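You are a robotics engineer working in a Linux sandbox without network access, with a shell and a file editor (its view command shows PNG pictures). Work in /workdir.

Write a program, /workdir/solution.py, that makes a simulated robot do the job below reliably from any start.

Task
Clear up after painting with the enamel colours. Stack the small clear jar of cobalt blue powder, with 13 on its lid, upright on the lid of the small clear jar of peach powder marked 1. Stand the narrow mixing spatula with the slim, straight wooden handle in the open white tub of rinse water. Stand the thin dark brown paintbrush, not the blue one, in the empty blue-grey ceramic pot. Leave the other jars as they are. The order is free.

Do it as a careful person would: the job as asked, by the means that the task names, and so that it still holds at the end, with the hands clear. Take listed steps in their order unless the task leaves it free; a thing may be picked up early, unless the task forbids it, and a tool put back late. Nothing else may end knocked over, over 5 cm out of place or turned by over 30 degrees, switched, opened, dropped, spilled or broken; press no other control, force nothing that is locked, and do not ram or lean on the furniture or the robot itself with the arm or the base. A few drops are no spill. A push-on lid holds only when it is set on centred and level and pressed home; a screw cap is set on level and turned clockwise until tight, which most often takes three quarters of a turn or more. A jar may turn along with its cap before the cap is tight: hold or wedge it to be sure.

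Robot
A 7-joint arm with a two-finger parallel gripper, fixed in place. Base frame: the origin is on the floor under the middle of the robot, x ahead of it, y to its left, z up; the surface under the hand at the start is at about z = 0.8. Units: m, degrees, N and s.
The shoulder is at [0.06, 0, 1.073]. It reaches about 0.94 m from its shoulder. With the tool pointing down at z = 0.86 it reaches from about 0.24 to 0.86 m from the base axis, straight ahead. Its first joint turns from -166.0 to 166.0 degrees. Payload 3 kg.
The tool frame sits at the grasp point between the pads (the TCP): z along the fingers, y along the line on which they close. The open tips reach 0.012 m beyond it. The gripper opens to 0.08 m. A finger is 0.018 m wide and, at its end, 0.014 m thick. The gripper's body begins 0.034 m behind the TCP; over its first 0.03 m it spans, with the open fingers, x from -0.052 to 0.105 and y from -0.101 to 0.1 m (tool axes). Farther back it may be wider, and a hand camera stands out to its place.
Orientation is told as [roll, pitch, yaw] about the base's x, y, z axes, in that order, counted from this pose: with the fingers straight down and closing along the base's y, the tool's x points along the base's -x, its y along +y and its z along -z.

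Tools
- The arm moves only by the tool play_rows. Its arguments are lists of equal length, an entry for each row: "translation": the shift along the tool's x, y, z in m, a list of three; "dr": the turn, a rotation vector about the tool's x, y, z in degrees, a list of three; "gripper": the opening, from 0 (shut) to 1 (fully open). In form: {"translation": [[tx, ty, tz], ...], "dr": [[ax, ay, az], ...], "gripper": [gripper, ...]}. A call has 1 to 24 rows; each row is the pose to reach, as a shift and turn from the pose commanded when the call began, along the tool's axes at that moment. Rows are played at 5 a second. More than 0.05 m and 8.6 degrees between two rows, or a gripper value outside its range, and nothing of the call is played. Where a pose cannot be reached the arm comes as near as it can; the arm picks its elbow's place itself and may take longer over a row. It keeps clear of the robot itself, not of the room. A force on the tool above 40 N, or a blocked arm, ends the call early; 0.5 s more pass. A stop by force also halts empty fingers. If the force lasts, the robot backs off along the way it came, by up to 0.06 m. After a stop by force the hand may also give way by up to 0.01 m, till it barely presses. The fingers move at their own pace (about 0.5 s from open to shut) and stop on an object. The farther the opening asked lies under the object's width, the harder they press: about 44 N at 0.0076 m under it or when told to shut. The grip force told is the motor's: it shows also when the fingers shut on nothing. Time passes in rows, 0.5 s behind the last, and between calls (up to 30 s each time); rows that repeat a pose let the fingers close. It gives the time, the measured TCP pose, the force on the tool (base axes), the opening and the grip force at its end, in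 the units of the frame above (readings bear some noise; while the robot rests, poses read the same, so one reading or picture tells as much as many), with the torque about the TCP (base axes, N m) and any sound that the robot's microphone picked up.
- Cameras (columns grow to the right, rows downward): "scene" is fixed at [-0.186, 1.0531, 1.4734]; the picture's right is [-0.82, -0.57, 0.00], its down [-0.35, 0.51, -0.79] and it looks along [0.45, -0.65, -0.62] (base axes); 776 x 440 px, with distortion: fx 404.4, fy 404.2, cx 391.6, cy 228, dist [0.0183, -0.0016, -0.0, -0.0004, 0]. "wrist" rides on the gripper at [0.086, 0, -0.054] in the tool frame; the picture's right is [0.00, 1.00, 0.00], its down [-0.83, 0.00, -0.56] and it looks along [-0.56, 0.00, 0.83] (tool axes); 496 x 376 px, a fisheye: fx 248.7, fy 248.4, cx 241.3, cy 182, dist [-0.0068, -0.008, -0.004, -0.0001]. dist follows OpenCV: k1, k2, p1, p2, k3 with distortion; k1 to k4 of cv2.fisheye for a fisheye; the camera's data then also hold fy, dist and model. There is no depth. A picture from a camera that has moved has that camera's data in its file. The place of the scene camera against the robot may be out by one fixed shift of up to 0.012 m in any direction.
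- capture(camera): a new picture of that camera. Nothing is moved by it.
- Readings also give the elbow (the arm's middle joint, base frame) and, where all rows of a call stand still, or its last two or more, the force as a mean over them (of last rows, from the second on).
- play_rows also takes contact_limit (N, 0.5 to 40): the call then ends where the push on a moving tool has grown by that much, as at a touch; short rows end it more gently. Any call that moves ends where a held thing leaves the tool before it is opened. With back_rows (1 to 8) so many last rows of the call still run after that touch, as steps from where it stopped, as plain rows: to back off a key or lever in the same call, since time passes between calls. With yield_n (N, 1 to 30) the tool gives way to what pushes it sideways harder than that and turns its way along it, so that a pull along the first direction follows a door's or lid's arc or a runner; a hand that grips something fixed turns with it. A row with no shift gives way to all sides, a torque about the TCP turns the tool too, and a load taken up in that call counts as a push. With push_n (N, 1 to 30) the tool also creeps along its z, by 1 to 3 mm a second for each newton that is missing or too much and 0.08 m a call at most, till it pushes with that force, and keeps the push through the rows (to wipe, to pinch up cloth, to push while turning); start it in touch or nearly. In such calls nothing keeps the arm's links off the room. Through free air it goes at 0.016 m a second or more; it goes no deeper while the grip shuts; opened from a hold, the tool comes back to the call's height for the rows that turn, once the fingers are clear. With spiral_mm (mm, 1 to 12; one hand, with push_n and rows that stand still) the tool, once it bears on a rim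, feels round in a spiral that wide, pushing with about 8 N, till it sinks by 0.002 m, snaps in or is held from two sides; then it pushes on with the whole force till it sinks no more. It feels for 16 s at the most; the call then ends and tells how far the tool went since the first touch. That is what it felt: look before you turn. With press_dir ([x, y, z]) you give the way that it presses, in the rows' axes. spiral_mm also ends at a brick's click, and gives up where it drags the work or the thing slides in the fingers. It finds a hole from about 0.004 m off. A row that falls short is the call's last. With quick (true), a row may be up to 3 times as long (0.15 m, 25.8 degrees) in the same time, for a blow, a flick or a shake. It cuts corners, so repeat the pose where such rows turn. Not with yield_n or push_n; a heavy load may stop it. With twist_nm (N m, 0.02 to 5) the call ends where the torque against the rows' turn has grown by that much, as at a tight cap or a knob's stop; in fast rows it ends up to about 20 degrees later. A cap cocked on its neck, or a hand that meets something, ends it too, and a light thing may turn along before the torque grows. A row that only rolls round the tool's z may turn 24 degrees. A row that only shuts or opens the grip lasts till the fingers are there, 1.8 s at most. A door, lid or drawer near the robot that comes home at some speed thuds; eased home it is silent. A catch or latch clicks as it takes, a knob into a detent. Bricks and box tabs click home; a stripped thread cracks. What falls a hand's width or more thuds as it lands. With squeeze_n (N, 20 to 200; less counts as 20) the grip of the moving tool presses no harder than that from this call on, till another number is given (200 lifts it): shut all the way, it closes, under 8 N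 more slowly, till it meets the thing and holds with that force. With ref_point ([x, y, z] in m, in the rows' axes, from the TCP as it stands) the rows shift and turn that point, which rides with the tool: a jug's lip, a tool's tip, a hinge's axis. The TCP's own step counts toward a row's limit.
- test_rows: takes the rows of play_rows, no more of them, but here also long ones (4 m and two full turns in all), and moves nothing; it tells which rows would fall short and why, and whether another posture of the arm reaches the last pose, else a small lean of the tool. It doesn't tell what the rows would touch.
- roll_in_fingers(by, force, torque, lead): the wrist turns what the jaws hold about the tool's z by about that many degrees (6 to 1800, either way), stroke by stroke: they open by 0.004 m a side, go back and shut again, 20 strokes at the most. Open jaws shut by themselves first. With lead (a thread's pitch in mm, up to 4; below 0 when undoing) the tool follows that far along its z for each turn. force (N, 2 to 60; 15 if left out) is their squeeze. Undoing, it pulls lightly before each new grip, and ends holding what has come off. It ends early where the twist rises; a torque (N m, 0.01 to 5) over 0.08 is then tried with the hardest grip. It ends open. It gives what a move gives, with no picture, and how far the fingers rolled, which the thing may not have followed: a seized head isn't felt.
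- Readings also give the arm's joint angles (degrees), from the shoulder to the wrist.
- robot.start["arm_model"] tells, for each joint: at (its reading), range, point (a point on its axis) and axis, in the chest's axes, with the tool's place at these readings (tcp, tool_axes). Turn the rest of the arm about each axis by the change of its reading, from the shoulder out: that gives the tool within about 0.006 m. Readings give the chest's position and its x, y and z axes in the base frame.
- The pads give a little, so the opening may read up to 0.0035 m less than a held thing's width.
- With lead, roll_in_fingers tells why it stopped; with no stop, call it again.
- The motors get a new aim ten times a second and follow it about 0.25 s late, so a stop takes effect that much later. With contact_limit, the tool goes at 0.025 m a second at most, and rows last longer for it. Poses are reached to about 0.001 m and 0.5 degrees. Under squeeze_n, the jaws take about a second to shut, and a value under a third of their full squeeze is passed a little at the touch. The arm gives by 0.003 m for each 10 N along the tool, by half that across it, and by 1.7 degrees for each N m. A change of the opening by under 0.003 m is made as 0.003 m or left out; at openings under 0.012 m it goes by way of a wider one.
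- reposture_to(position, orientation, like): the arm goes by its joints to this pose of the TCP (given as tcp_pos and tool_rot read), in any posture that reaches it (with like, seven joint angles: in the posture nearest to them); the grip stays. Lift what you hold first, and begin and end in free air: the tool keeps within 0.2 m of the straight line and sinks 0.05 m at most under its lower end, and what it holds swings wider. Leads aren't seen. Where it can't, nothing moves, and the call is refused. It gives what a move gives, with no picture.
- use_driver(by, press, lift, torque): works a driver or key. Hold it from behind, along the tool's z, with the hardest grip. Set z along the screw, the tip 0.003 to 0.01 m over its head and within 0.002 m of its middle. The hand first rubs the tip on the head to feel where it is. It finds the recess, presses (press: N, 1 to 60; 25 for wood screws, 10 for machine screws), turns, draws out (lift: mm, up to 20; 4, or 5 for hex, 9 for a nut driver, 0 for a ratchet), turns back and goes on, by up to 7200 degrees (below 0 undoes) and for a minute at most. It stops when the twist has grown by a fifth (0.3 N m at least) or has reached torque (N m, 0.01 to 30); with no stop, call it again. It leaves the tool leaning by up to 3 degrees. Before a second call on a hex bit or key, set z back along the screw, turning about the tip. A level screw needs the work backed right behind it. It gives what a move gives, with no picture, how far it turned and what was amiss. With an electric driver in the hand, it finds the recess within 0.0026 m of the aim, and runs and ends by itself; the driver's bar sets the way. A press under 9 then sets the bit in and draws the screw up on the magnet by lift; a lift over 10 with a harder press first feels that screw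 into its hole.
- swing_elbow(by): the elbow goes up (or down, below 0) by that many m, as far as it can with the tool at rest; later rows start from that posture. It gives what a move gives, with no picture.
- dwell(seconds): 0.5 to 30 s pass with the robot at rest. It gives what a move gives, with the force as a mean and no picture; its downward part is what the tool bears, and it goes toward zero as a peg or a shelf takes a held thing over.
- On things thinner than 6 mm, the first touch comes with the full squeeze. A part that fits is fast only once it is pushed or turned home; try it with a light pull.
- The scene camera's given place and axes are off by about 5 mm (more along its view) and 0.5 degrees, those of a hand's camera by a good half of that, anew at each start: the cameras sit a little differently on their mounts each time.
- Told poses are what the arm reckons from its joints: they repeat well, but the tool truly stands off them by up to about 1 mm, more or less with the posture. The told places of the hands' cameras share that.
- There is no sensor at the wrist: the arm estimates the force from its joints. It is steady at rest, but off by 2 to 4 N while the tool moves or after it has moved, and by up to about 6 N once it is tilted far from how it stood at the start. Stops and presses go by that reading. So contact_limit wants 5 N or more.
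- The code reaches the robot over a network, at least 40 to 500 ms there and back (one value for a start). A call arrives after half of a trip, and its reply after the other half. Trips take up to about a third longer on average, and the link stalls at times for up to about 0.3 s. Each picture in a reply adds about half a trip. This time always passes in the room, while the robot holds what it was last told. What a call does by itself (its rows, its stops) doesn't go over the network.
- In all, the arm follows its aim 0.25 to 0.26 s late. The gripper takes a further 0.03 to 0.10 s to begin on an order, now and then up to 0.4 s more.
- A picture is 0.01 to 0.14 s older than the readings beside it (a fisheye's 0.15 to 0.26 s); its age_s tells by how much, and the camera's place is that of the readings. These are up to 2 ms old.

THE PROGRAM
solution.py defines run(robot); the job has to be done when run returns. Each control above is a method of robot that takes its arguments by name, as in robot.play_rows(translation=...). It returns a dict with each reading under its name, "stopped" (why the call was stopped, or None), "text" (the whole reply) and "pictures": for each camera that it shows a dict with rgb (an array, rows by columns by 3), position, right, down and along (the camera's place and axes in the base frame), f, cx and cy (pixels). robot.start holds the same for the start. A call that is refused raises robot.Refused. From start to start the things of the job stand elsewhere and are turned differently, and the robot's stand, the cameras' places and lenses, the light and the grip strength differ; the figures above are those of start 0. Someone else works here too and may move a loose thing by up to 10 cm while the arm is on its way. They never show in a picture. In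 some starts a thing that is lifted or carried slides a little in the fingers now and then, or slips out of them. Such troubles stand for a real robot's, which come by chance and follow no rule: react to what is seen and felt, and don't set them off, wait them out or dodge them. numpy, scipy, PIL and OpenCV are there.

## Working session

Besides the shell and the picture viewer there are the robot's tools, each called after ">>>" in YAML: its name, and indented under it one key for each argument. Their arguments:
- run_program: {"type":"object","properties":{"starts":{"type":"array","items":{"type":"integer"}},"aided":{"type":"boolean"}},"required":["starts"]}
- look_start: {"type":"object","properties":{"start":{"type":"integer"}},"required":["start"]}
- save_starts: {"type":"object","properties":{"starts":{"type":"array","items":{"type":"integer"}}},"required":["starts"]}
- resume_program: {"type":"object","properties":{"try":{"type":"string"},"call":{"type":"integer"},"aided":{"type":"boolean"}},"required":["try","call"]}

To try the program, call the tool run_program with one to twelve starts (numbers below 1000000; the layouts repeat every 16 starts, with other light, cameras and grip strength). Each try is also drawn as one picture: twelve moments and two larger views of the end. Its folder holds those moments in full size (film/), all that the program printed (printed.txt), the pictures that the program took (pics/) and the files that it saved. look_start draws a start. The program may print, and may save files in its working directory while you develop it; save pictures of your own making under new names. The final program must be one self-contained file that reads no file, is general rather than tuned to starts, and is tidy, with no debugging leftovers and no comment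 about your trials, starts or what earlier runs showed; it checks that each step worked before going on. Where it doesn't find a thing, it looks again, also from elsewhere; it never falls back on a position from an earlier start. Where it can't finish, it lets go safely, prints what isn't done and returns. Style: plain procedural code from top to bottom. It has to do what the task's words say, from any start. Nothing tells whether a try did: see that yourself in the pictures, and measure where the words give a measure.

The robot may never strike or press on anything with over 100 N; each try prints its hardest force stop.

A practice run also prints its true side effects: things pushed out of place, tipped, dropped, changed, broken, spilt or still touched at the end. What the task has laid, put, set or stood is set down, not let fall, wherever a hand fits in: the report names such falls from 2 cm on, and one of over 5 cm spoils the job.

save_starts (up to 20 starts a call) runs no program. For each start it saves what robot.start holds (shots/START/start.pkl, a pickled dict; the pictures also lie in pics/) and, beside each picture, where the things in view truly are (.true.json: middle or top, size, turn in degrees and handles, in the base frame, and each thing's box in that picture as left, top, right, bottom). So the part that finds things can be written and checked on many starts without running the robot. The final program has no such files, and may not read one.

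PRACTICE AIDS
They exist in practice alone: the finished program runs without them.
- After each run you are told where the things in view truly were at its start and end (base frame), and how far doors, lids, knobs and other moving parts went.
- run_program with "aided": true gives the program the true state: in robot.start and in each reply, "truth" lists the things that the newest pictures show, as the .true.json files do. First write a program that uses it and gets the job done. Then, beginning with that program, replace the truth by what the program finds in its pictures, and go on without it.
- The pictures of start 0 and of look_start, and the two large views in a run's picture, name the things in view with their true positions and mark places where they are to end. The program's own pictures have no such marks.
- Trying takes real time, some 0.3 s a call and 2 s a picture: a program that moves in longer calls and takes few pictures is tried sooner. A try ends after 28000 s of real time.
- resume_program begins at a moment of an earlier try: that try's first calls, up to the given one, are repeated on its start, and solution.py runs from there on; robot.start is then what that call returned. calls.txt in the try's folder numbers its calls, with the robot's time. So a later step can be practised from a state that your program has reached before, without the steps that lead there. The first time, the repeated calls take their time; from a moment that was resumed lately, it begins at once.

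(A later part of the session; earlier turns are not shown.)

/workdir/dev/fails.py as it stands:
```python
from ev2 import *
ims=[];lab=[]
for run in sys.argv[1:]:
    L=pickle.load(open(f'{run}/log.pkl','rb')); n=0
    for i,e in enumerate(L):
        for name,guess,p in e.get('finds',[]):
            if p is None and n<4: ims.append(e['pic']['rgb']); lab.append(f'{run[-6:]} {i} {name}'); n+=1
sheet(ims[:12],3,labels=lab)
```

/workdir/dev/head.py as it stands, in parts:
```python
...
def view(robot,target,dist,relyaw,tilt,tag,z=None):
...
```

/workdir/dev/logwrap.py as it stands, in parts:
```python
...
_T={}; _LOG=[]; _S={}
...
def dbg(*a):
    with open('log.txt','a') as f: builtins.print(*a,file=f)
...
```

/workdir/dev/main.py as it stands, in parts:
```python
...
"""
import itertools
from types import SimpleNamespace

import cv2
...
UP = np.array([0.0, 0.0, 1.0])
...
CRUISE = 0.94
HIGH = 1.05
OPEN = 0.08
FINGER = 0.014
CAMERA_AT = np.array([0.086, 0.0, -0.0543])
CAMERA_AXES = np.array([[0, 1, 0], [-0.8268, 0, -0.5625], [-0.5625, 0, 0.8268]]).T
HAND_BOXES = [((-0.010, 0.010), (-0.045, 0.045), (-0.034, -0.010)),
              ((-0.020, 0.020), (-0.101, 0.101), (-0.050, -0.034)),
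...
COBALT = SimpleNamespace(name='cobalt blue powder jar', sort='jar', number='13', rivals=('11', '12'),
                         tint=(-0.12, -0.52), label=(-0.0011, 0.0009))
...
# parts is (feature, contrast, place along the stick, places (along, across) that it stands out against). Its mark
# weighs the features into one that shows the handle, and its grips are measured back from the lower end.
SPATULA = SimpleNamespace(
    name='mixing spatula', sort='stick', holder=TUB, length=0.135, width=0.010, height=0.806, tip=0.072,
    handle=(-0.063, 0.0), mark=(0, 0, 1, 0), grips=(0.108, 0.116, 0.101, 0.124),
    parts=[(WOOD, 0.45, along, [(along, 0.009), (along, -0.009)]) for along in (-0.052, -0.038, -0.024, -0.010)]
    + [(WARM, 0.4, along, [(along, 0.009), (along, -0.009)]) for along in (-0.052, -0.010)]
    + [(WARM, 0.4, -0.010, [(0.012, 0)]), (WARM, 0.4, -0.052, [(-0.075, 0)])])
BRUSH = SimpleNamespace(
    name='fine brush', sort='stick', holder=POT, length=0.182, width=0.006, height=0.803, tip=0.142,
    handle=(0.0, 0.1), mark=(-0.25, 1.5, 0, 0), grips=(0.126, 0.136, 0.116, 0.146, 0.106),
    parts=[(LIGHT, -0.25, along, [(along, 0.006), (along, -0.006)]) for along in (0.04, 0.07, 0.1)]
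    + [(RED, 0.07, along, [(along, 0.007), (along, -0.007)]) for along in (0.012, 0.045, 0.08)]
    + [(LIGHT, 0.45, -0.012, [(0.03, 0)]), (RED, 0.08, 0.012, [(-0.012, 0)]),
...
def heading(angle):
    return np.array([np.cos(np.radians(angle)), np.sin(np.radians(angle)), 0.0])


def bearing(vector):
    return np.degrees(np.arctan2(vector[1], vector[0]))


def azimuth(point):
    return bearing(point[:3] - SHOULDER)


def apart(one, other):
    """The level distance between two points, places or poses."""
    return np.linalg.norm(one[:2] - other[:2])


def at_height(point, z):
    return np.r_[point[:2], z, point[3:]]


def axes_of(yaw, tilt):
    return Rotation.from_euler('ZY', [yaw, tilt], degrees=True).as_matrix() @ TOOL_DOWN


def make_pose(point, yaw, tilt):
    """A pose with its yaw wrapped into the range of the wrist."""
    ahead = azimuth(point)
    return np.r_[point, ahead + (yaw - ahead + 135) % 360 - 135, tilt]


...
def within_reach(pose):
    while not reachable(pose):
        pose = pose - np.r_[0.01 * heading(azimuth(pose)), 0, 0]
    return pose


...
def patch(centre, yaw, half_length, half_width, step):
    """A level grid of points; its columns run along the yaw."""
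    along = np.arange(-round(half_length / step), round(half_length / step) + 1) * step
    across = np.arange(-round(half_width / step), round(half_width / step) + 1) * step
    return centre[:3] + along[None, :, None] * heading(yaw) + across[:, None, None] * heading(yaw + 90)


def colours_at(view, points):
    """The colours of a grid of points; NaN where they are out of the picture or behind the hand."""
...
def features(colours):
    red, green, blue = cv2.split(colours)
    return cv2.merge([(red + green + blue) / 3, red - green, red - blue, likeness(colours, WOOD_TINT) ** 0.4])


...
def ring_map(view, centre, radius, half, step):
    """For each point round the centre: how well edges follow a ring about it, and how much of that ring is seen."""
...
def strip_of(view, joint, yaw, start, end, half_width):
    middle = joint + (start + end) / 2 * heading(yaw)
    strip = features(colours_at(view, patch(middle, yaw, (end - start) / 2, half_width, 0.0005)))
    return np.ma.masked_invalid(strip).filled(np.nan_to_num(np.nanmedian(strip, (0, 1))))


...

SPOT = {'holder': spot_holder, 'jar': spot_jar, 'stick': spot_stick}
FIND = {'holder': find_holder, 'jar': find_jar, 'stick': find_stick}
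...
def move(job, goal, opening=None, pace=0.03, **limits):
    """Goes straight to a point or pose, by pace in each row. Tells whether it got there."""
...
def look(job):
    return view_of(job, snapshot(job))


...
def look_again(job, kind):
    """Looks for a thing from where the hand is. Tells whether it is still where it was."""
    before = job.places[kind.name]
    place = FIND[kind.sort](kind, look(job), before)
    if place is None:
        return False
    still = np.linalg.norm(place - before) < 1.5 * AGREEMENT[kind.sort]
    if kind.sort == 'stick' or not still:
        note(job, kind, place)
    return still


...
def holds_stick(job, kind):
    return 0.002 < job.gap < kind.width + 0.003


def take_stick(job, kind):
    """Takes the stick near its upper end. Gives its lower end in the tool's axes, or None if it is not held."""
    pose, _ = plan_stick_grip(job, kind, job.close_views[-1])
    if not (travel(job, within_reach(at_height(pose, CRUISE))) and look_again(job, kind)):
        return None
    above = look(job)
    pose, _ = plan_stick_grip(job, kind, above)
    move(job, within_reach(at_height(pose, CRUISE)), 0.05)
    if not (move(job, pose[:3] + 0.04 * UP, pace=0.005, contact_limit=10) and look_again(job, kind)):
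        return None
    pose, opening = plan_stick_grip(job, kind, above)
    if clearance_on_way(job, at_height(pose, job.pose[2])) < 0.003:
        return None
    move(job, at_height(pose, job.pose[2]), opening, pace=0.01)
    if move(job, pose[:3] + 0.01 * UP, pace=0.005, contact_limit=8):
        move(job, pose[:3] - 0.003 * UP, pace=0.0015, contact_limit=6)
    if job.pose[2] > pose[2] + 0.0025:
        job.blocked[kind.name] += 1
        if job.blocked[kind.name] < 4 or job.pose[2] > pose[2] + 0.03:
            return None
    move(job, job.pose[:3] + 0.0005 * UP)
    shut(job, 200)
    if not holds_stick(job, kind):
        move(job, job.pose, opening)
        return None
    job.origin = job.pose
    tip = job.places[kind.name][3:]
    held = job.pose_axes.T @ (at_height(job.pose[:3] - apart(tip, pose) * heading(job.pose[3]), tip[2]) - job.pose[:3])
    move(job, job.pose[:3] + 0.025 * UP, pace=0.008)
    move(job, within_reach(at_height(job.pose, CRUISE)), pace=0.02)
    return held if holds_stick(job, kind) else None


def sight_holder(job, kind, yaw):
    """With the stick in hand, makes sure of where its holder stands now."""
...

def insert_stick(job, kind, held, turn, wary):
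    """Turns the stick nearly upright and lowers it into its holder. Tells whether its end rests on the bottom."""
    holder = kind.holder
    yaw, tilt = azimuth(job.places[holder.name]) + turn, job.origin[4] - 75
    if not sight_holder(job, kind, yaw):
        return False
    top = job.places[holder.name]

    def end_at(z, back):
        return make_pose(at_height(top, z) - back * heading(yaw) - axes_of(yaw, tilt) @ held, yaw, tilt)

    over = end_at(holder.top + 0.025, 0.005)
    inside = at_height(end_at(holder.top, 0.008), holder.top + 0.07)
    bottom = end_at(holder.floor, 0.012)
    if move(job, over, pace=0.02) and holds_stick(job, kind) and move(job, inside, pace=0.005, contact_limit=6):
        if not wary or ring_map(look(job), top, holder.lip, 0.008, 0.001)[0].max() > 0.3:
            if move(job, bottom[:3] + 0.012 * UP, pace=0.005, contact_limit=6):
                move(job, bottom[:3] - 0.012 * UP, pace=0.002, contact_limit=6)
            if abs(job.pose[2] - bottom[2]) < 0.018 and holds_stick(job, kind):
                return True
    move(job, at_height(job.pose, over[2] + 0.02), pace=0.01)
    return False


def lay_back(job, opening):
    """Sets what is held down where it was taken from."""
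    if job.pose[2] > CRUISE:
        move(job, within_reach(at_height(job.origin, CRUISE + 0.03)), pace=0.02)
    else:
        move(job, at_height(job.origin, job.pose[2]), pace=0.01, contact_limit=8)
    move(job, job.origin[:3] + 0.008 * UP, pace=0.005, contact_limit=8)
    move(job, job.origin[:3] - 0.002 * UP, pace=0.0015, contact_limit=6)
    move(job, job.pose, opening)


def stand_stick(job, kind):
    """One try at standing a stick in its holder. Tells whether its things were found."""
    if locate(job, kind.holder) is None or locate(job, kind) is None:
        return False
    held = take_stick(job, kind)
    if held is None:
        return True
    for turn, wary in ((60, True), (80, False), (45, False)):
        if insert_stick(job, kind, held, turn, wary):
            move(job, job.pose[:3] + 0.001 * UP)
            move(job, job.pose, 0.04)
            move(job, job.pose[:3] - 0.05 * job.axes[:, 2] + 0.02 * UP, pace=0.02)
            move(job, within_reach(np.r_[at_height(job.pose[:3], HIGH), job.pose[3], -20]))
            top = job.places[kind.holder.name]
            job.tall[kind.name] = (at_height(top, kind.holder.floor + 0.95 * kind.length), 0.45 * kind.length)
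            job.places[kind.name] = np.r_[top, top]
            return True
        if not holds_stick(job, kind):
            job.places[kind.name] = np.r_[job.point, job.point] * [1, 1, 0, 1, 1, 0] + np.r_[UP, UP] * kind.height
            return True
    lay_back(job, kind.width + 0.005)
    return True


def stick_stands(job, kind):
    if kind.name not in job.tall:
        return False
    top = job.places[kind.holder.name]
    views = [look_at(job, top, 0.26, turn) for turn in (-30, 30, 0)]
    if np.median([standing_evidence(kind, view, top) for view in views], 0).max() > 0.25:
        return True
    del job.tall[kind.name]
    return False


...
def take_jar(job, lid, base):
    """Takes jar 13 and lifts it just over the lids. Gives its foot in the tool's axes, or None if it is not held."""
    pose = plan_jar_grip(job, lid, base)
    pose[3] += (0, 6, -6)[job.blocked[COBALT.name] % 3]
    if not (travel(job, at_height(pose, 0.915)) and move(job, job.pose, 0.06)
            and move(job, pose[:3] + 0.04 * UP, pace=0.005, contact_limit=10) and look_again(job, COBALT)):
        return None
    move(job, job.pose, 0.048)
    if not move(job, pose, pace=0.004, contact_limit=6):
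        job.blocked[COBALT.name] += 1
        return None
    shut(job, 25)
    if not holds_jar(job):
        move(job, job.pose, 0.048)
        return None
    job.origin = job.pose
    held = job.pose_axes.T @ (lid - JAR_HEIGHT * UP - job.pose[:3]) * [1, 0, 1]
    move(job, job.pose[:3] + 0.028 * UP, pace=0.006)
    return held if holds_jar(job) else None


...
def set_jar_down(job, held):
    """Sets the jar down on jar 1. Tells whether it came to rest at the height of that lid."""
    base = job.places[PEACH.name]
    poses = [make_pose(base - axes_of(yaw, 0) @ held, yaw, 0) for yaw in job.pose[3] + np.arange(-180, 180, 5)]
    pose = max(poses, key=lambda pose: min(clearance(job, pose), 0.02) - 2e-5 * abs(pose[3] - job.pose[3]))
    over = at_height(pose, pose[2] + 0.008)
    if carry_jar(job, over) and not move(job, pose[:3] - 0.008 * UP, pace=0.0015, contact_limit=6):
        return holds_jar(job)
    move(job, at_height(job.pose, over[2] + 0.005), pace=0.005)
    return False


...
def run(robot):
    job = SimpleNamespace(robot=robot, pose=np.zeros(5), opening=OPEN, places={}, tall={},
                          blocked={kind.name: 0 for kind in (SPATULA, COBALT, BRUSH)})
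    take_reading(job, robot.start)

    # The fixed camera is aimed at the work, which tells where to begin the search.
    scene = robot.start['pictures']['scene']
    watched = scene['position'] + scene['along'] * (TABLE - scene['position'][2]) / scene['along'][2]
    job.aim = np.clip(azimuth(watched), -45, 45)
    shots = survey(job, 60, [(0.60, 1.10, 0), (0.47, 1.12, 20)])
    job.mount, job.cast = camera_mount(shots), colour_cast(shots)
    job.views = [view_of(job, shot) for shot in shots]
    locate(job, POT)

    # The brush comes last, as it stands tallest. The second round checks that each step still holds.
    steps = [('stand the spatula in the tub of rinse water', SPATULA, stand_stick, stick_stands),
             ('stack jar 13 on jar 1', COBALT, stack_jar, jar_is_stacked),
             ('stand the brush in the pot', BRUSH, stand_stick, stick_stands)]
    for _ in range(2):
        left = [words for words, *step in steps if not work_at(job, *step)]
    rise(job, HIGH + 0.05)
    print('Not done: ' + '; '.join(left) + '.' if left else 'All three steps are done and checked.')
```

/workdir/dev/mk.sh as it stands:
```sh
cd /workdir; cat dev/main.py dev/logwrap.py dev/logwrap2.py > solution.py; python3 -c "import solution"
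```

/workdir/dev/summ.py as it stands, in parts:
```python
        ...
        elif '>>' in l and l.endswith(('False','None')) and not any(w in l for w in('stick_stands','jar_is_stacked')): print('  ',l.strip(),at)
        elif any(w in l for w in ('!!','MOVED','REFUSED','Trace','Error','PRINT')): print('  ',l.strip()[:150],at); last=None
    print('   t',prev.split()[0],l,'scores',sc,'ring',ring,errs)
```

>>> resume_program:
  try: "010_start53"
  call: 88

```text
start 53: the program ran to its end; ended at 158 s after 12 calls; force stops 0; side effects: none; picture: runs/012_start53/film.png
truly, at the start (base frame, m): cobalt blue powder jar middle [0.661, 0.262, 0.809], turned -90.0 degrees; jar lid middle [0.583, 0.257, 0.815], turned -90.0 degrees; mixing spatula middle [0.41, 0.202, 0.804], turned 99.0 degrees; rinse water tub middle [0.72, -0.095, 0.844], turned -90.0 degrees; fine brush middle [0.635, 0.436, 0.803], turned -63.0 degrees; brush pot middle [0.457, 0.516, 0.842], turned 177.0 degrees
truly, at the end (base frame, m): cobalt blue powder jar middle [0.661, 0.262, 0.809], turned -90.0 degrees; jar lid middle [0.583, 0.257, 0.815], turned -90.0 degrees; mixing spatula middle [0.417, 0.155, 0.804], turned 99.0 degrees; rinse water tub middle [0.72, -0.095, 0.844], turned -90.0 degrees; fine brush middle [0.635, 0.436, 0.803], turned -63.0 degrees; brush pot middle [0.457, 0.516, 0.842], turned 177.0 degrees; powder spoon middle [0.45, 0.151, 0.803], turned -86.0 degrees; red paint pot middle [0.465, -0.01, 0.815], turned -90.0 degrees; red paint pot lid middle [0.465, -0.01, 0.827], turned -90.0 degrees; jar lid middle [0.581, 0.14, 0.815], turned -90.0 degrees; red powder jar middle [0.581, 0.14, 0.809], turned -90.0 degrees; jar lid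 middle [0.578, 0.066, 0.815], turned -90.0 degrees; pink powder jar middle [0.578, 0.066, 0.809], turned -90.0 degrees; jar lid middle [0.591, 0.103, 0.815], turned -90.0 degrees; maroon powder jar middle [0.591, 0.103, 0.809], turned -90.0 degrees; jar lid middle [0.581, 0.178, 0.815], turned -90.0 degrees
truly, parts that move: timer dial turns from 0 (shut) to 300 (open) degrees: 0 at the start, 0 to 0 on the way, 0 at the end; scale power key slides from 0 (shut) to 2 (open) mm: -0 at the start, -0 to -0 on the way, -0 at the end; scale tare key slides from 0 (shut) to 2 (open) mm: -0 at the start, -0 to -0 on the way, -0 at the end; sprayer button slides from 0 (shut) to 4 (open) mm: -0 at the start, -0 to -0 on the way, -0 at the end
clock: 145.8
tcp_pos: [0.4215, 0.1185, 0.8246]
tool_rot: [0.1, 15.0, -81.5]
force: [-0.6, 0.5, 0.9]
torque: [0.0, -0.16, 0.14]
finger_gap: 0.0161
grasp_force: 0.0
joint angles: [-37.7, 9.1, 53.5, 158.9, 29.3, 15.7, 68.6]
elbow: [0.1779, -0.0079, 1.3771]
joints allow a turn about the tool's z of: [50.0, -350.0]
chest position: [0.0, 0.0001, 1.073]
chest axes: [[1.0, 0.0, 0.0], [0.0, 1.0, 0.0], [0.0, 0.0, 1.0]]
[0.4213, 0.1183, 0.8238] [-0.5, 0.6, 0.6] [-0.1, -0.02, 0.08] [-37.5, 9.4, 53.2, 158.9, 29.0, 15.5, 68.8] [0.1801, -0.0089, 1.377] None
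[0.4213, 0.1182, 0.8226] [-0.5, 0.5, 0.4] [-0.11, -0.03, 0.03] [-39.7, 10.1, 54.9, 159.0, 26.8, 14.9, 70.4] [0.182, -0.0131, 1.376] None
[0.4213, 0.1182, 0.8217] [-0.6, 0.5, 0.6] [0.11, -0.09, 0.1] [-39.4, 10.4, 54.6, 159.0, 26.5, 14.6, 70.5] [0.1831, -0.014, 1.3751] None
[0.4213, 0.1183, 0.8207] [-0.2, 0.4, 1.0] [0.09, 0.03, 0.08] [-39.1, 10.7, 54.2, 159.0, 26.1, 14.4, 70.7] [0.1839, -0.0149, 1.3752] None
[0.4218, 0.1174, 0.8198] [-0.4, 0.7, 0.9] [-0.01, -0.08, -0.07] [-38.9, 11.0, 53.7, 159.0, 25.7, 14.2, 70.9] [0.1861, -0.016, 1.3741] None
[0.4216, 0.1181, 0.8186] [-0.3, 0.6, 0.8] [0.01, 0.0, 0.1] [-38.6, 11.3, 53.4, 159.0, 25.4, 13.9, 71.1] [0.1868, -0.0169, 1.3731] None
[0.4215, 0.1179, 0.8175] [-0.5, 0.4, 0.9] [-0.01, -0.06, 0.15] [-38.3, 11.5, 53.1, 159.0, 25.1, 13.7, 71.3] [0.189, -0.0169, 1.373] None
[0.4215, 0.118, 0.8165] [-0.6, 0.3, 0.9] [0.03, 0.03, 0.08] [-38.0, 11.8, 52.7, 159.0, 24.8, 13.5, 71.4] [0.19, -0.0181, 1.3721] None
[0.4215, 0.1181, 0.8157] [-0.5, 0.5, 1.1] [0.15, -0.03, 0.12] [-37.7, 12.1, 52.4, 158.9, 24.5, 13.2, 71.6] [0.1911, -0.0189, 1.3719] None
[0.4217, 0.1181, 0.8148] [-0.6, 0.1, 1.2] [-0.02, -0.07, 0.08] [-37.5, 12.3, 52.0, 158.9, 24.2, 13.0, 71.8] [0.192, -0.02, 1.3708] None
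[0.4218, 0.118, 0.8143] [-1.4, 0.6, 4.5] [0.24, -0.17, 0.02] [-37.3, 12.4, 51.7, 158.9, 23.9, 13.0, 71.9] [0.1929, -0.02, 1.371] None
[0.4217, 0.118, 0.8144] [-0.3, 0.3, 0.7] [0.17, -0.13, -0.08] [-37.3, 12.4, 51.8, 158.9, 24.1, 13.0, 71.8] [0.1929, -0.02, 1.371] stopped in row 2: the force on the tool changed by as much as was asked; the commanded pose now lies on the row's line, as far along as the tool got
```

```bash
cd /workdir && python3 - <<'EOF'
s=open('dev/main.py').read()
def rep(a,b,n=1):
    global s
    assert s.count(a)==n,(a,s.count(a))
    s=s.replace(a,b)

rep('''FINGER = 0.014
''','''FINGER = 0.014
PINCH = np.array([-0.008, 0.0, 0.009])
FAN = np.radians(np.arange(-44, 8, 0.25))
''')
rep('''# weighs the features into one that shows the handle, and its grips are measured back from the lower end.
''','''# weighs the features into one that shows the handle. Its grips and its outline (places, widths) are measured back
# from the lower end. A held stick passes through PINCH; how it is held is its slant from the tool's x towards its z,
# and its reach from there to the lower end. FAN is the range of angles under which the hand's camera then sees it.
''')
rep('''grips=(0.108, 0.116, 0.101, 0.124),
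''','''grips=(0.108, 0.116, 0.101, 0.124),
    outline=((0.0705, 0.0715), (0.006, 0.0097)), bevel=7,
''')
rep('''grips=(0.126, 0.136, 0.116, 0.146, 0.106),
''','''grips=(0.126, 0.136, 0.116, 0.146, 0.106),
    outline=((0, 0.02, 0.1), (0.0022, 0.004, 0.0059)), bevel=1,
''')
rep('''    strip = features(colours_at(view, patch(middle, yaw, (end - start) / 2, half_width, 0.0005)))
    return np.ma.masked_invalid(strip).filled(np.nan_to_num(np.nanmedian(strip, (0, 1))))
''','''    strip = np.ma.masked_invalid(features(colours_at(view, patch(middle, yaw, (end - start) / 2, half_width, 0.0005))))
    return strip.filled(np.ma.filled(np.ma.median(strip, (0, 1)), 0))
''')
rep('''SPOT = {'holder': spot_holder''','''def fit_held_stick(kind, view, holds):
    """Fits the outline of the stick in the fingers. Gives the best of the holds, and how well it shows along FAN."""
    eye = (view['at'] - view['tool_at']) @ view['tool_axes']
    rays = np.c_[np.sin(FAN), np.full_like(FAN, -eye[1] / 0.09), np.cos(FAN)][:, None]
    rays = rays + np.outer(np.arange(-100, 101), [0, 0.001, 0])
    colours = np.exp(colours_at(dict(view, gap=OPEN), view['at'] + rays @ view['tool_axes'].T))
    slopes = cv2.blur(ndimage.gaussian_filter1d(colours, 2, axis=1, order=1), (1, 9))
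    edges = np.nan_to_num(np.linalg.norm(slopes, axis=-1))
    edges /= ndimage.maximum_filter1d(edges, 25, axis=1) + 0.4
    edges = 0.85 * ndimage.maximum_filter1d(edges, kind.bevel, axis=1) + 0.15 * edges

    slant, reach = np.radians(holds[:, :1]), holds[:, 1:]
    x, _, z = PINCH - eye
    distance = (z * np.cos(slant) - x * np.sin(slant)) / np.cos(slant + FAN)
    from_end = reach - (z * np.sin(FAN) - x * np.cos(FAN)) / np.cos(slant + FAN)
    half = np.clip(np.interp(from_end, *kind.outline) / distance / 0.002, 3, 65).round().astype(int)
    expected = (from_end > 0) & (edges.max(1) > 0)
    doubt = ((reach[:, 0] - reach.mean()) / 0.004) ** 2
    fits = []
    for near, swerve in itertools.product(range(86, 115), range(-20, 21, 4)):
        line = np.linspace(near, near + swerve, len(FAN)).round().astype(int)[:, None]
        pairs = np.mean([np.take_along_axis(edges, line + side * np.arange(66), 1) for side in (-1, 1)], 0)
        shown = pairs[np.arange(len(FAN)), half]
        scores = ((shown - 0.5) * expected).sum(1) - doubt
        best = scores.argmax()
        fits.append((scores[best], holds[best], np.ma.array(shown[best], mask=~expected[best])))
    return max(fits, key=lambda fit: fit[0])[1:]


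def dips_into(kind, view, top, hold):
    """Tells whether the holder is in its place, with the held stick seen in its mouth but not before its wall."""
    ahead = heading(bearing(view['tool_axes'][:, 1]) - 90)
    rims = (top + np.outer([1, -1], kind.holder.lip * ahead) - view['at']) @ view['tool_axes']
    far, near = np.arctan2(rims[:, 0], rims[:, 2])
    shown = fit_held_stick(kind, view, hold[None])[1]
    mouth, wall = [part.filled(0).sum() / (part.count() + 1)
                   for part in (shown[(FAN > far + 0.025) & (FAN < near - 0.025)], shown[FAN > near + 0.025])]
    return mouth > 0.5 and wall < 0.66 and ring_map(view, top, kind.holder.lip, 0.008, 0.001)[0].max() > 0.3


SPOT = {'holder': spot_holder''')
rep('''    """Looks for a thing from where the hand is. Tells whether it is still where it was."""
    before = job.places[kind.name]
    place = FIND[kind.sort](kind, look(job), before)
    if place is None:
        return False
''','''    """Looks for a thing from where the hand is. Tells whether it is still where it was.

    A thing that is located anew time after time, yet never shows from here, is in the end taken to be there.
    """
    before = job.places[kind.name]
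    place = FIND[kind.sort](kind, look(job), before)
    if place is None:
        job.unseen[kind.name] += 1
        return job.unseen[kind.name] > 4
''')
rep('''Gives its lower end in the tool's axes, or None if it is not held."""
    pose, _ = plan''','''Gives how it is held, or None if it is not."""
    pose, _ = plan''')
rep('''    if move(job, pose[:3] + 0.01 * UP, pace=0.005, contact_limit=8):
        move(job, pose[:3] - 0.003 * UP, pace=0.0015, contact_limit=6)
''','''    if move(job, pose[:3] + 0.004 * UP, pace=0.002, contact_limit=8):
        move(job, pose[:3] - 0.003 * UP, pace=0.0007, contact_limit=6)
''')
rep('''    tip = job.places[kind.name][3:]
    held = job.pose_axes.T @ (at_height(job.pose[:3] - apart(tip, pose) * heading(job.pose[3]), tip[2]) - job.pose[:3])
    move(job, job.pose[:3] + 0.025 * UP, pace=0.008)
    move(job, within_reach(at_height(job.pose, CRUISE)), pace=0.02)
    return held if holds_stick(job, kind) else None
''','''    hold = np.array([job.pose[4], apart(job.places[kind.name][3:], job.pose[:3] + job.axes @ PINCH)])
    move(job, job.pose[:3] + 0.025 * UP, pace=0.008)
    move(job, within_reach(at_height(job.pose, CRUISE + 0.04)), pace=0.02)
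    return hold if holds_stick(job, kind) else None
''')
a=s.index('def insert_stick'); b=s.index('def lay_back')
s=s[:a]+'''def stick_pose(hold, point, yaw, back):
    """The pose that holds a stick leaning a little away from the hand, with its end so far short of a point."""
    slant, reach = hold
    tilt = max(slant - 75, -65)
    end = PINCH + reach * heading(slant)[[0, 2, 1]]
    return make_pose(point - back * heading(yaw) - axes_of(yaw, tilt) @ end, yaw, tilt)


def insert_stick(job, kind, hold, turn):
    """Turns the stick nearly upright and lowers it into its holder. Tells whether its end rests on the bottom."""
    holder = kind.holder
    yaw = azimuth(job.places[holder.name]) + turn
    if not sight_holder(job, kind, yaw):
        return False
    top = job.places[holder.name]

    # The stick may have turned or slid in the fingers, so the aim is corrected until a new look changes it no more.
    holds = np.array(list(itertools.product(range(5, 76), hold[1] + np.linspace(-0.012, 0.012, 17))))
    for _ in range(3):
        if not (move(job, stick_pose(hold, top + 0.035 * UP, yaw, 0.005), pace=0.02) and holds_stick(job, kind)):
            return False
        earlier, hold = hold, fit_held_stick(kind, look(job), holds)[0]
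        if abs(hold[0] - earlier[0]) < 4:
            break
    over = stick_pose(hold, top + 0.02 * UP, yaw, 0.005)
    dipped = stick_pose(hold, top - 0.03 * UP, yaw, 0.008)
    bottom = stick_pose(hold, at_height(top, holder.floor), yaw, 0.012)
    if move(job, over, pace=0.01) and move(job, dipped, pace=0.004, contact_limit=6):
        seen = dips_into(kind, look(job), top, hold)
        job.unseen[kind.name] += not seen
        if seen or job.unseen[kind.name] > 6:
            if move(job, bottom[:3] + 0.012 * UP, pace=0.004, contact_limit=6):
                move(job, bottom[:3] - 0.012 * UP, pace=0.0015, contact_limit=6)
            if abs(job.pose[2] - bottom[2]) < 0.018 and holds_stick(job, kind):
                return True
    move(job, at_height(job.pose, over[2] + 0.025), pace=0.01)
    return False


'''+s[b:]
rep('''    move(job, job.origin[:3] + 0.008 * UP, pace=0.005, contact_limit=8)
    move(job, job.origin[:3] - 0.002 * UP, pace=0.0015, contact_limit=6)
''','''    move(job, job.origin[:3] + 0.006 * UP, pace=0.004, contact_limit=8)
    move(job, job.origin[:3] - 0.002 * UP, pace=0.0007, contact_limit=6)
''')
a=s.index('    held = take_stick(job, kind)'); b=s.index('def stick_stands')
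s=s[:a]+'''    hold = take_stick(job, kind)
    if hold is None:
        return True
    for turn in (60, 80, 45):
        inserted = insert_stick(job, kind, hold, turn)
        if inserted:
            move(job, at_height(job.pose, max(job.pose[2] + 0.001, kind.holder.top + 0.017)), pace=0.005)
            move(job, job.pose, kind.width + 0.016)
            move(job, job.pose[:3] - 0.05 * job.axes[:, 2] + 0.02 * UP, pace=0.02)
        if inserted or not holds_stick(job, kind):
            # Until a look tells, the stick may stand in the holder or have slipped out near here.
            top = job.places[kind.holder.name]
            job.tall[kind.name] = (at_height(top, kind.holder.floor + 0.95 * kind.length), 0.45 * kind.length)
            job.places[kind.name] = np.tile(at_height(job.point, kind.height), 2)
            move(job, within_reach(np.r_[at_height(job.pose[:3], HIGH), job.pose[3], -20]))
            return True
    lay_back(job, kind.width + 0.005)
    return True


'''+s[b:]
rep('''    if not move(job, pose, pace=0.004, contact_limit=6):''','''    if not move(job, pose, pace=0.002, contact_limit=6):''')
rep('''pose[:3] - 0.008 * UP, pace=0.0015, contact_limit=6)''','''pose[:3] - 0.008 * UP, pace=0.001, contact_limit=6)''')
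rep('''places={}, tall={},
                          blocked={kind.name: 0 for kind in (SPATULA, COBALT, BRUSH)})''','''places={}, tall={},
                          blocked=Counter(), unseen=Counter())''')
rep('''import itertools
''','''import itertools
from collections import Counter
''')
open('dev/main.py','w').write(s)
EOF
cat >> dev/logwrap2.py <<'EOF'
_fh=fit_held_stick
def fit_held_stick(kind,view,holds):
    r=_fh(kind,view,holds)
    if len(holds)>1:
        t=_T.get(kind.name); e=None
        if t:
            hand=np.degrees(np.arctan2(view['tool_axes'][2,0],-view['tool_axes'][2,2])); th=t['tilt']+hand
            c=view['tool_axes'].T@(np.array(t['centre'])-view['tool_at']); tip=c+kind.length/2*heading(th)[[0,2,1]]
            e=(round(th),np.round((PINCH+r[0][1]*heading(r[0][0])[[0,2,1]]-tip)*1000))
        dbg('      HOLD',kind.name,np.round(r[0],4),'true/err',e,'q %.2f'%r[1].mean())
    return r
_di=dips_into
def dips_into(kind,view,top,hold):
    ahead = heading(bearing(view['tool_axes'][:, 1]) - 90)
    rims = (top + np.outer([1, -1], kind.holder.lip * ahead) - view['at']) @ view['tool_axes']
    far, near = np.arctan2(rims[:, 0], rims[:, 2])
    shown = _fh(kind, view, hold[None])[1]
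    v=[(round(part.filled(0).sum() / (part.count() + 1),2),part.count()) for part in (shown[(FAN > far + 0.025) & (FAN < near - 0.025)], shown[FAN > near + 0.025])]
    r=_di(kind,view,top,hold); dbg('      DIP',kind.name,[(float(a),int(b)) for a,b in v],r); return r
EOF
sed -i "s/('!!','MOVED','REFUSED','Trace','Error','PRINT')/('!!','MOVED','REFUSED','Trace','Error','PRINT','HOLD','DIP')/" dev/summ.py; sh dev/mk.sh; python3 dev/fails.py runs/010_start52
```

```text
(no output)
```

>>> run_program:
  starts: [53,54,62,63]
  aided: true

```text
start 53: the program ran to its end; ended at 375 s after 200 calls; force stops 0; side effects: none; picture: runs/013_start53/film.png
truly, at the start (base frame, m): cobalt blue powder jar middle [0.661, 0.262, 0.809], turned -90.0 degrees; jar lid middle [0.583, 0.257, 0.815], turned -90.0 degrees; mixing spatula middle [0.41, 0.202, 0.804], turned 99.0 degrees; rinse water tub middle [0.72, -0.095, 0.844], turned -90.0 degrees; fine brush middle [0.635, 0.436, 0.803], turned -63.0 degrees; brush pot middle [0.457, 0.516, 0.842], turned 177.0 degrees
truly, at the end (base frame, m): cobalt blue powder jar middle [0.583, 0.258, 0.829], turned -90.0 degrees; jar lid middle [0.583, 0.257, 0.815], turned -90.0 degrees; mixing spatula middle [0.723, -0.089, 0.858], turned -129.0 degrees; rinse water tub middle [0.72, -0.095, 0.844], turned -90.0 degrees; fine brush middle [0.45, 0.537, 0.883], turned 112.0 degrees; brush pot middle [0.457, 0.516, 0.842], turned 177.0 degrees; clear flux jar lid middle [0.59, 0.565, 0.839], turned -90.0 degrees; clear flux jar middle [0.59, 0.565, 0.821], turned -90.0 degrees; steel burnisher middle [0.482, 0.649, 0.808], turned -80.0 degrees; red enamel sifter middle [0.589, 0.688, 0.815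], turned 145.0 degrees; eraser middle [0.665, 0.512, 0.805], turned -28.0 degrees; blank white disc middle [0.675, 0.585, 0.801], turned -90.0 degrees; jar lid middle [0.583, 0.258, 0.834], turned -90.0 degrees; leaf disc middle [0.705, 0.622, 0.801], turned -50.0 degrees; graphite box lid middle [0.728, 0.435, 0.809], turned -96.0 degrees; peach powder jar middle [0.583, 0.257, 0.809], turned -90.0 degrees
truly, parts that move: timer dial turns from 0 (shut) to 300 (open) degrees: 0 at the start, 0 to 0 on the way, 0 at the end; scale power key slides from 0 (shut) to 2 (open) mm: -0 at the start, -0 to -0 on the way, -0 at the end; scale tare key slides from 0 (shut) to 2 (open) mm: -0 at the start, -0 to -0 on the way, -0 at the end; timer start key slides from 0 (shut) to 2 (open) mm: -0 at the start, -0 to -0 on the way, -0 at the end; sprayer button slides from 0 (shut) to 4 (open) mm: -0 at the start, -0 to -0 on the way, -0 at the end
All three steps are done and checked.

start 54: the program ran to its end; ended at 365 s after 197 calls; force stops 0; side effects: none; picture: runs/013_start54/film.png
truly, at the start (base frame, m): cobalt blue powder jar middle [0.611, 0.312, 0.809], turned -90.0 degrees; jar lid middle [0.533, 0.307, 0.815], turned -90.0 degrees; mixing spatula middle [0.437, 0.349, 0.804], turned -119.0 degrees; rinse water tub middle [0.646, -0.007, 0.844], turned -6.0 degrees; fine brush middle [0.585, 0.486, 0.803], turned -63.0 degrees; brush pot middle [0.408, 0.483, 0.842], turned -4.0 degrees; powder spoon middle [0.4, 0.201, 0.803], turned -86.0 degrees
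truly, at the end (base frame, m): cobalt blue powder jar middle [0.533, 0.307, 0.829], turned -90.0 degrees; jar lid middle [0.533, 0.307, 0.815], turned -90.0 degrees; mixing spatula middle [0.649, -0.001, 0.858], turned -121.0 degrees; rinse water tub middle [0.646, -0.007, 0.844], turned -6.0 degrees; fine brush middle [0.401, 0.504, 0.883], turned 109.0 degrees; brush pot middle [0.408, 0.483, 0.842], turned -4.0 degrees; clear flux jar lid middle [0.54, 0.615, 0.839], turned -90.0 degrees; jar lid middle [0.533, 0.307, 0.834], turned -90.0 degrees; clear flux jar middle [0.54, 0.615, 0.821], turned -90.0 degrees; peach powder jar middle [0.533, 0.307, 0.809], turned -90.0 degrees; eraser middle [0.615, 0.562, 0.805], turned -28.0 degrees; jar lid middle [0.571, 0.306, 0.815], turned -90.0 degrees; jar lid middle [0.531, 0.267, 0.815], turned -90.0 degrees; olive green powder jar middle [0.571, 0.306, 0.809], turned -90.0 degrees; steel burnisher middle [0.432, 0.699, 0.808], turned -80.0 degrees; yellow powder jar middle [0.531, 0.267, 0.809], turned -90.0 degrees
truly, parts that move: scale tare key slides from 0 (shut) to 2 (open) mm: -0 at the start, -0 to -0 on the way, -0 at the end; scale power key slides from 0 (shut) to 2 (open) mm: -0 at the start, -0 to -0 on the way, -0 at the end
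All three steps are done and checked.

start 62: the program ran to its end; ended at 390 s after 193 calls; force stops 0; side effects: none; picture: runs/013_start62/film.png
truly, at the start (base frame, m): cobalt blue powder jar middle [0.247, 0.618, 0.809], turned -45.0 degrees; jar lid middle [0.195, 0.558, 0.815], turned -45.0 degrees; mixing spatula middle [0.156, 0.364, 0.804], turned -47.0 degrees; rinse water tub middle [0.6, 0.475, 0.844], turned 135.0 degrees; fine brush middle [0.105, 0.722, 0.803], turned -18.0 degrees; brush pot middle [0.039, 0.646, 0.842], turned 176.0 degrees; sky blue paint pot lid middle [0.38, 0.207, 0.827], turned -45.0 degrees; blue mixing dish middle [0.46, 0.283, 0.81], turned -45.0 degrees; scale tare key middle [0.53, 0.179, 0.815], slid to -0.0 (shut 0.0, open 0.002); leaf green paint pot lid middle [0.34, 0.247, 0.827], turned -45.0 degrees; white mixing dish middle [0.431, 0.346, 0.81], turned -45.0 degrees; sky blue paint pot middle [0.38, 0.207, 0.815], turned -45.0 degrees; red paint pot lid middle [0.301, 0.286, 0.827], turned -45.0 degrees; leaf green paint pot middle [0.34, 0.247, 0.815], turned -45.0 degrees; scale power key middle [0.575, 0.134, 0.815], slid to -0.0 (shut 0.0, open 0.002); pocket scale middle [0.52, 0.124, 0.809], turned -45.0 degrees
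truly, at the end (base frame, m): cobalt blue powder jar middle [0.195, 0.559, 0.829], turned -45.0 degrees; jar lid middle [0.195, 0.559, 0.815], turned -45.0 degrees; mixing spatula middle [0.597, 0.482, 0.858], turned -79.0 degrees; rinse water tub middle [0.6, 0.475, 0.844], turned 135.0 degrees; fine brush middle [0.019, 0.655, 0.883], turned 153.0 degrees; brush pot middle [0.039, 0.646, 0.842], turned 176.0 degrees; clear flux jar lid middle [-0.018, 0.781, 0.839], turned -45.0 degrees; jar lid middle [0.195, 0.559, 0.834], turned -45.0 degrees; clear flux jar middle [-0.018, 0.781, 0.821], turned -45.0 degrees; eraser middle [0.073, 0.797, 0.805], turned 17.0 degrees; jar lid middle [0.223, 0.585, 0.815], turned -45.0 degrees; peach powder jar middle [0.195, 0.559, 0.809], turned -45.0 degrees; graphite box lid middle [0.172, 0.787, 0.809], turned -51.0 degrees; olive green powder jar middle [0.223, 0.585, 0.809], turned -45.0 degrees; jar lid middle [0.222, 0.53, 0.815], turned -45.0 degrees; jar lid middle [0.249, 0.557, 0.815], turned -45.0 degrees
truly, parts that move: scale tare key slides from 0 (shut) to 2 (open) mm: -0 at the start, -0 to -0 on the way, -0 at the end; scale power key slides from 0 (shut) to 2 (open) mm: -0 at the start, -0 to -0 on the way, -0 at the end; timer dial turns from 0 (shut) to 300 (open) degrees: 0 at the start, 0 to 0 on the way, 0 at the end; timer start key slides from 0 (shut) to 2 (open) mm: -0 at the start, -0 to -0 on the way, -0 at the end; pipette bulb slides from 0 (shut) to 3 (open) mm: -0 at the start, -0 to -0 on the way, -0 at the end
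All three steps are done and checked.

start 63: the program ran to its end; ended at 349 s after 198 calls; force stops 0; side effects: none; picture: runs/013_start63/film.png
truly, at the start (base frame, m): cobalt blue powder jar middle [0.561, 0.312, 0.809], turned -90.0 degrees; jar lid middle [0.483, 0.307, 0.815], turned -90.0 degrees; mixing spatula middle [0.318, 0.197, 0.804], turned -92.0 degrees; rinse water tub middle [0.738, -0.035, 0.844], turned 105.0 degrees; fine brush middle [0.535, 0.486, 0.803], turned -63.0 degrees; brush pot middle [0.353, 0.46, 0.842], turned -138.0 degrees; leaf green paint pot lid middle [0.365, -0.016, 0.827], turned -90.0 degrees; red paint pot lid middle [0.365, 0.04, 0.827], turned -90.0 degrees; sky blue paint pot lid middle [0.365, -0.072, 0.827], turned -90.0 degrees; leaf green paint pot middle [0.365, -0.016, 0.815], turned -90.0 degrees; red paint pot middle [0.365, 0.04, 0.815], turned -90.0 degrees; sky blue paint pot middle [0.365, -0.072, 0.815], turned -90.0 degrees; white mixing dish middle [0.5, -0.01, 0.81], turned -90.0 degrees; blue mixing dish middle [0.475, -0.075, 0.81], turned -90.0 degrees; jar lid middle [0.478, 0.116, 0.815], turned -90.0 degrees; jar lid middle [0.527, 0.109, 0.815], turned -90.0 degrees
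truly, at the end (base frame, m): cobalt blue powder jar middle [0.483, 0.307, 0.829], turned -90.0 degrees; jar lid middle [0.483, 0.307, 0.815], turned -90.0 degrees; mixing spatula middle [0.742, -0.03, 0.858], turned -124.0 degrees; rinse water tub middle [0.738, -0.035, 0.844], turned 105.0 degrees; fine brush middle [0.345, 0.48, 0.883], turned 114.0 degrees; brush pot middle [0.353, 0.46, 0.842], turned -138.0 degrees; jar lid middle [0.483, 0.307, 0.834], turned -90.0 degrees; clear flux jar lid middle [0.49, 0.615, 0.839], turned -90.0 degrees; clear flux jar middle [0.49, 0.615, 0.821], turned -90.0 degrees; peach powder jar middle [0.483, 0.307, 0.809], turned -90.0 degrees; jar lid middle [0.521, 0.307, 0.815], turned -90.0 degrees; jar lid middle [0.481, 0.267, 0.815], turned -90.0 degrees; olive green powder jar middle [0.521, 0.307, 0.809], turned -90.0 degrees; yellow powder jar middle [0.481, 0.267, 0.809], turned -90.0 degrees; powder spoon middle [0.35, 0.201, 0.803], turned -86.0 degrees; eraser middle [0.565, 0.562, 0.805], turned -28.0 degrees
truly, parts that move: timer dial turns from 0 (shut) to 300 (open) degrees: 0 at the start, 0 to 0 on the way, 0 at the end; timer start key slides from 0 (shut) to 2 (open) mm: -0 at the start, -0 to -0 on the way, -0 at the end; scale power key slides from 0 (shut) to 2 (open) mm: -0 at the start, -0 to -0 on the way, -0 at the end; scale tare key slides from 0 (shut) to 2 (open) mm: -0 at the start, -0 to -0 on the way, -0 at the end; pencil tin lid turns from 0 (shut) to 110 (open) degrees: -0 at the start, -0 to -0 on the way, -0 at the end; pipette bulb slides from 0 (shut) to 3 (open) mm: -0 at the start, -0 to -0 on the way, -0 at the end
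All three steps are done and checked.
```

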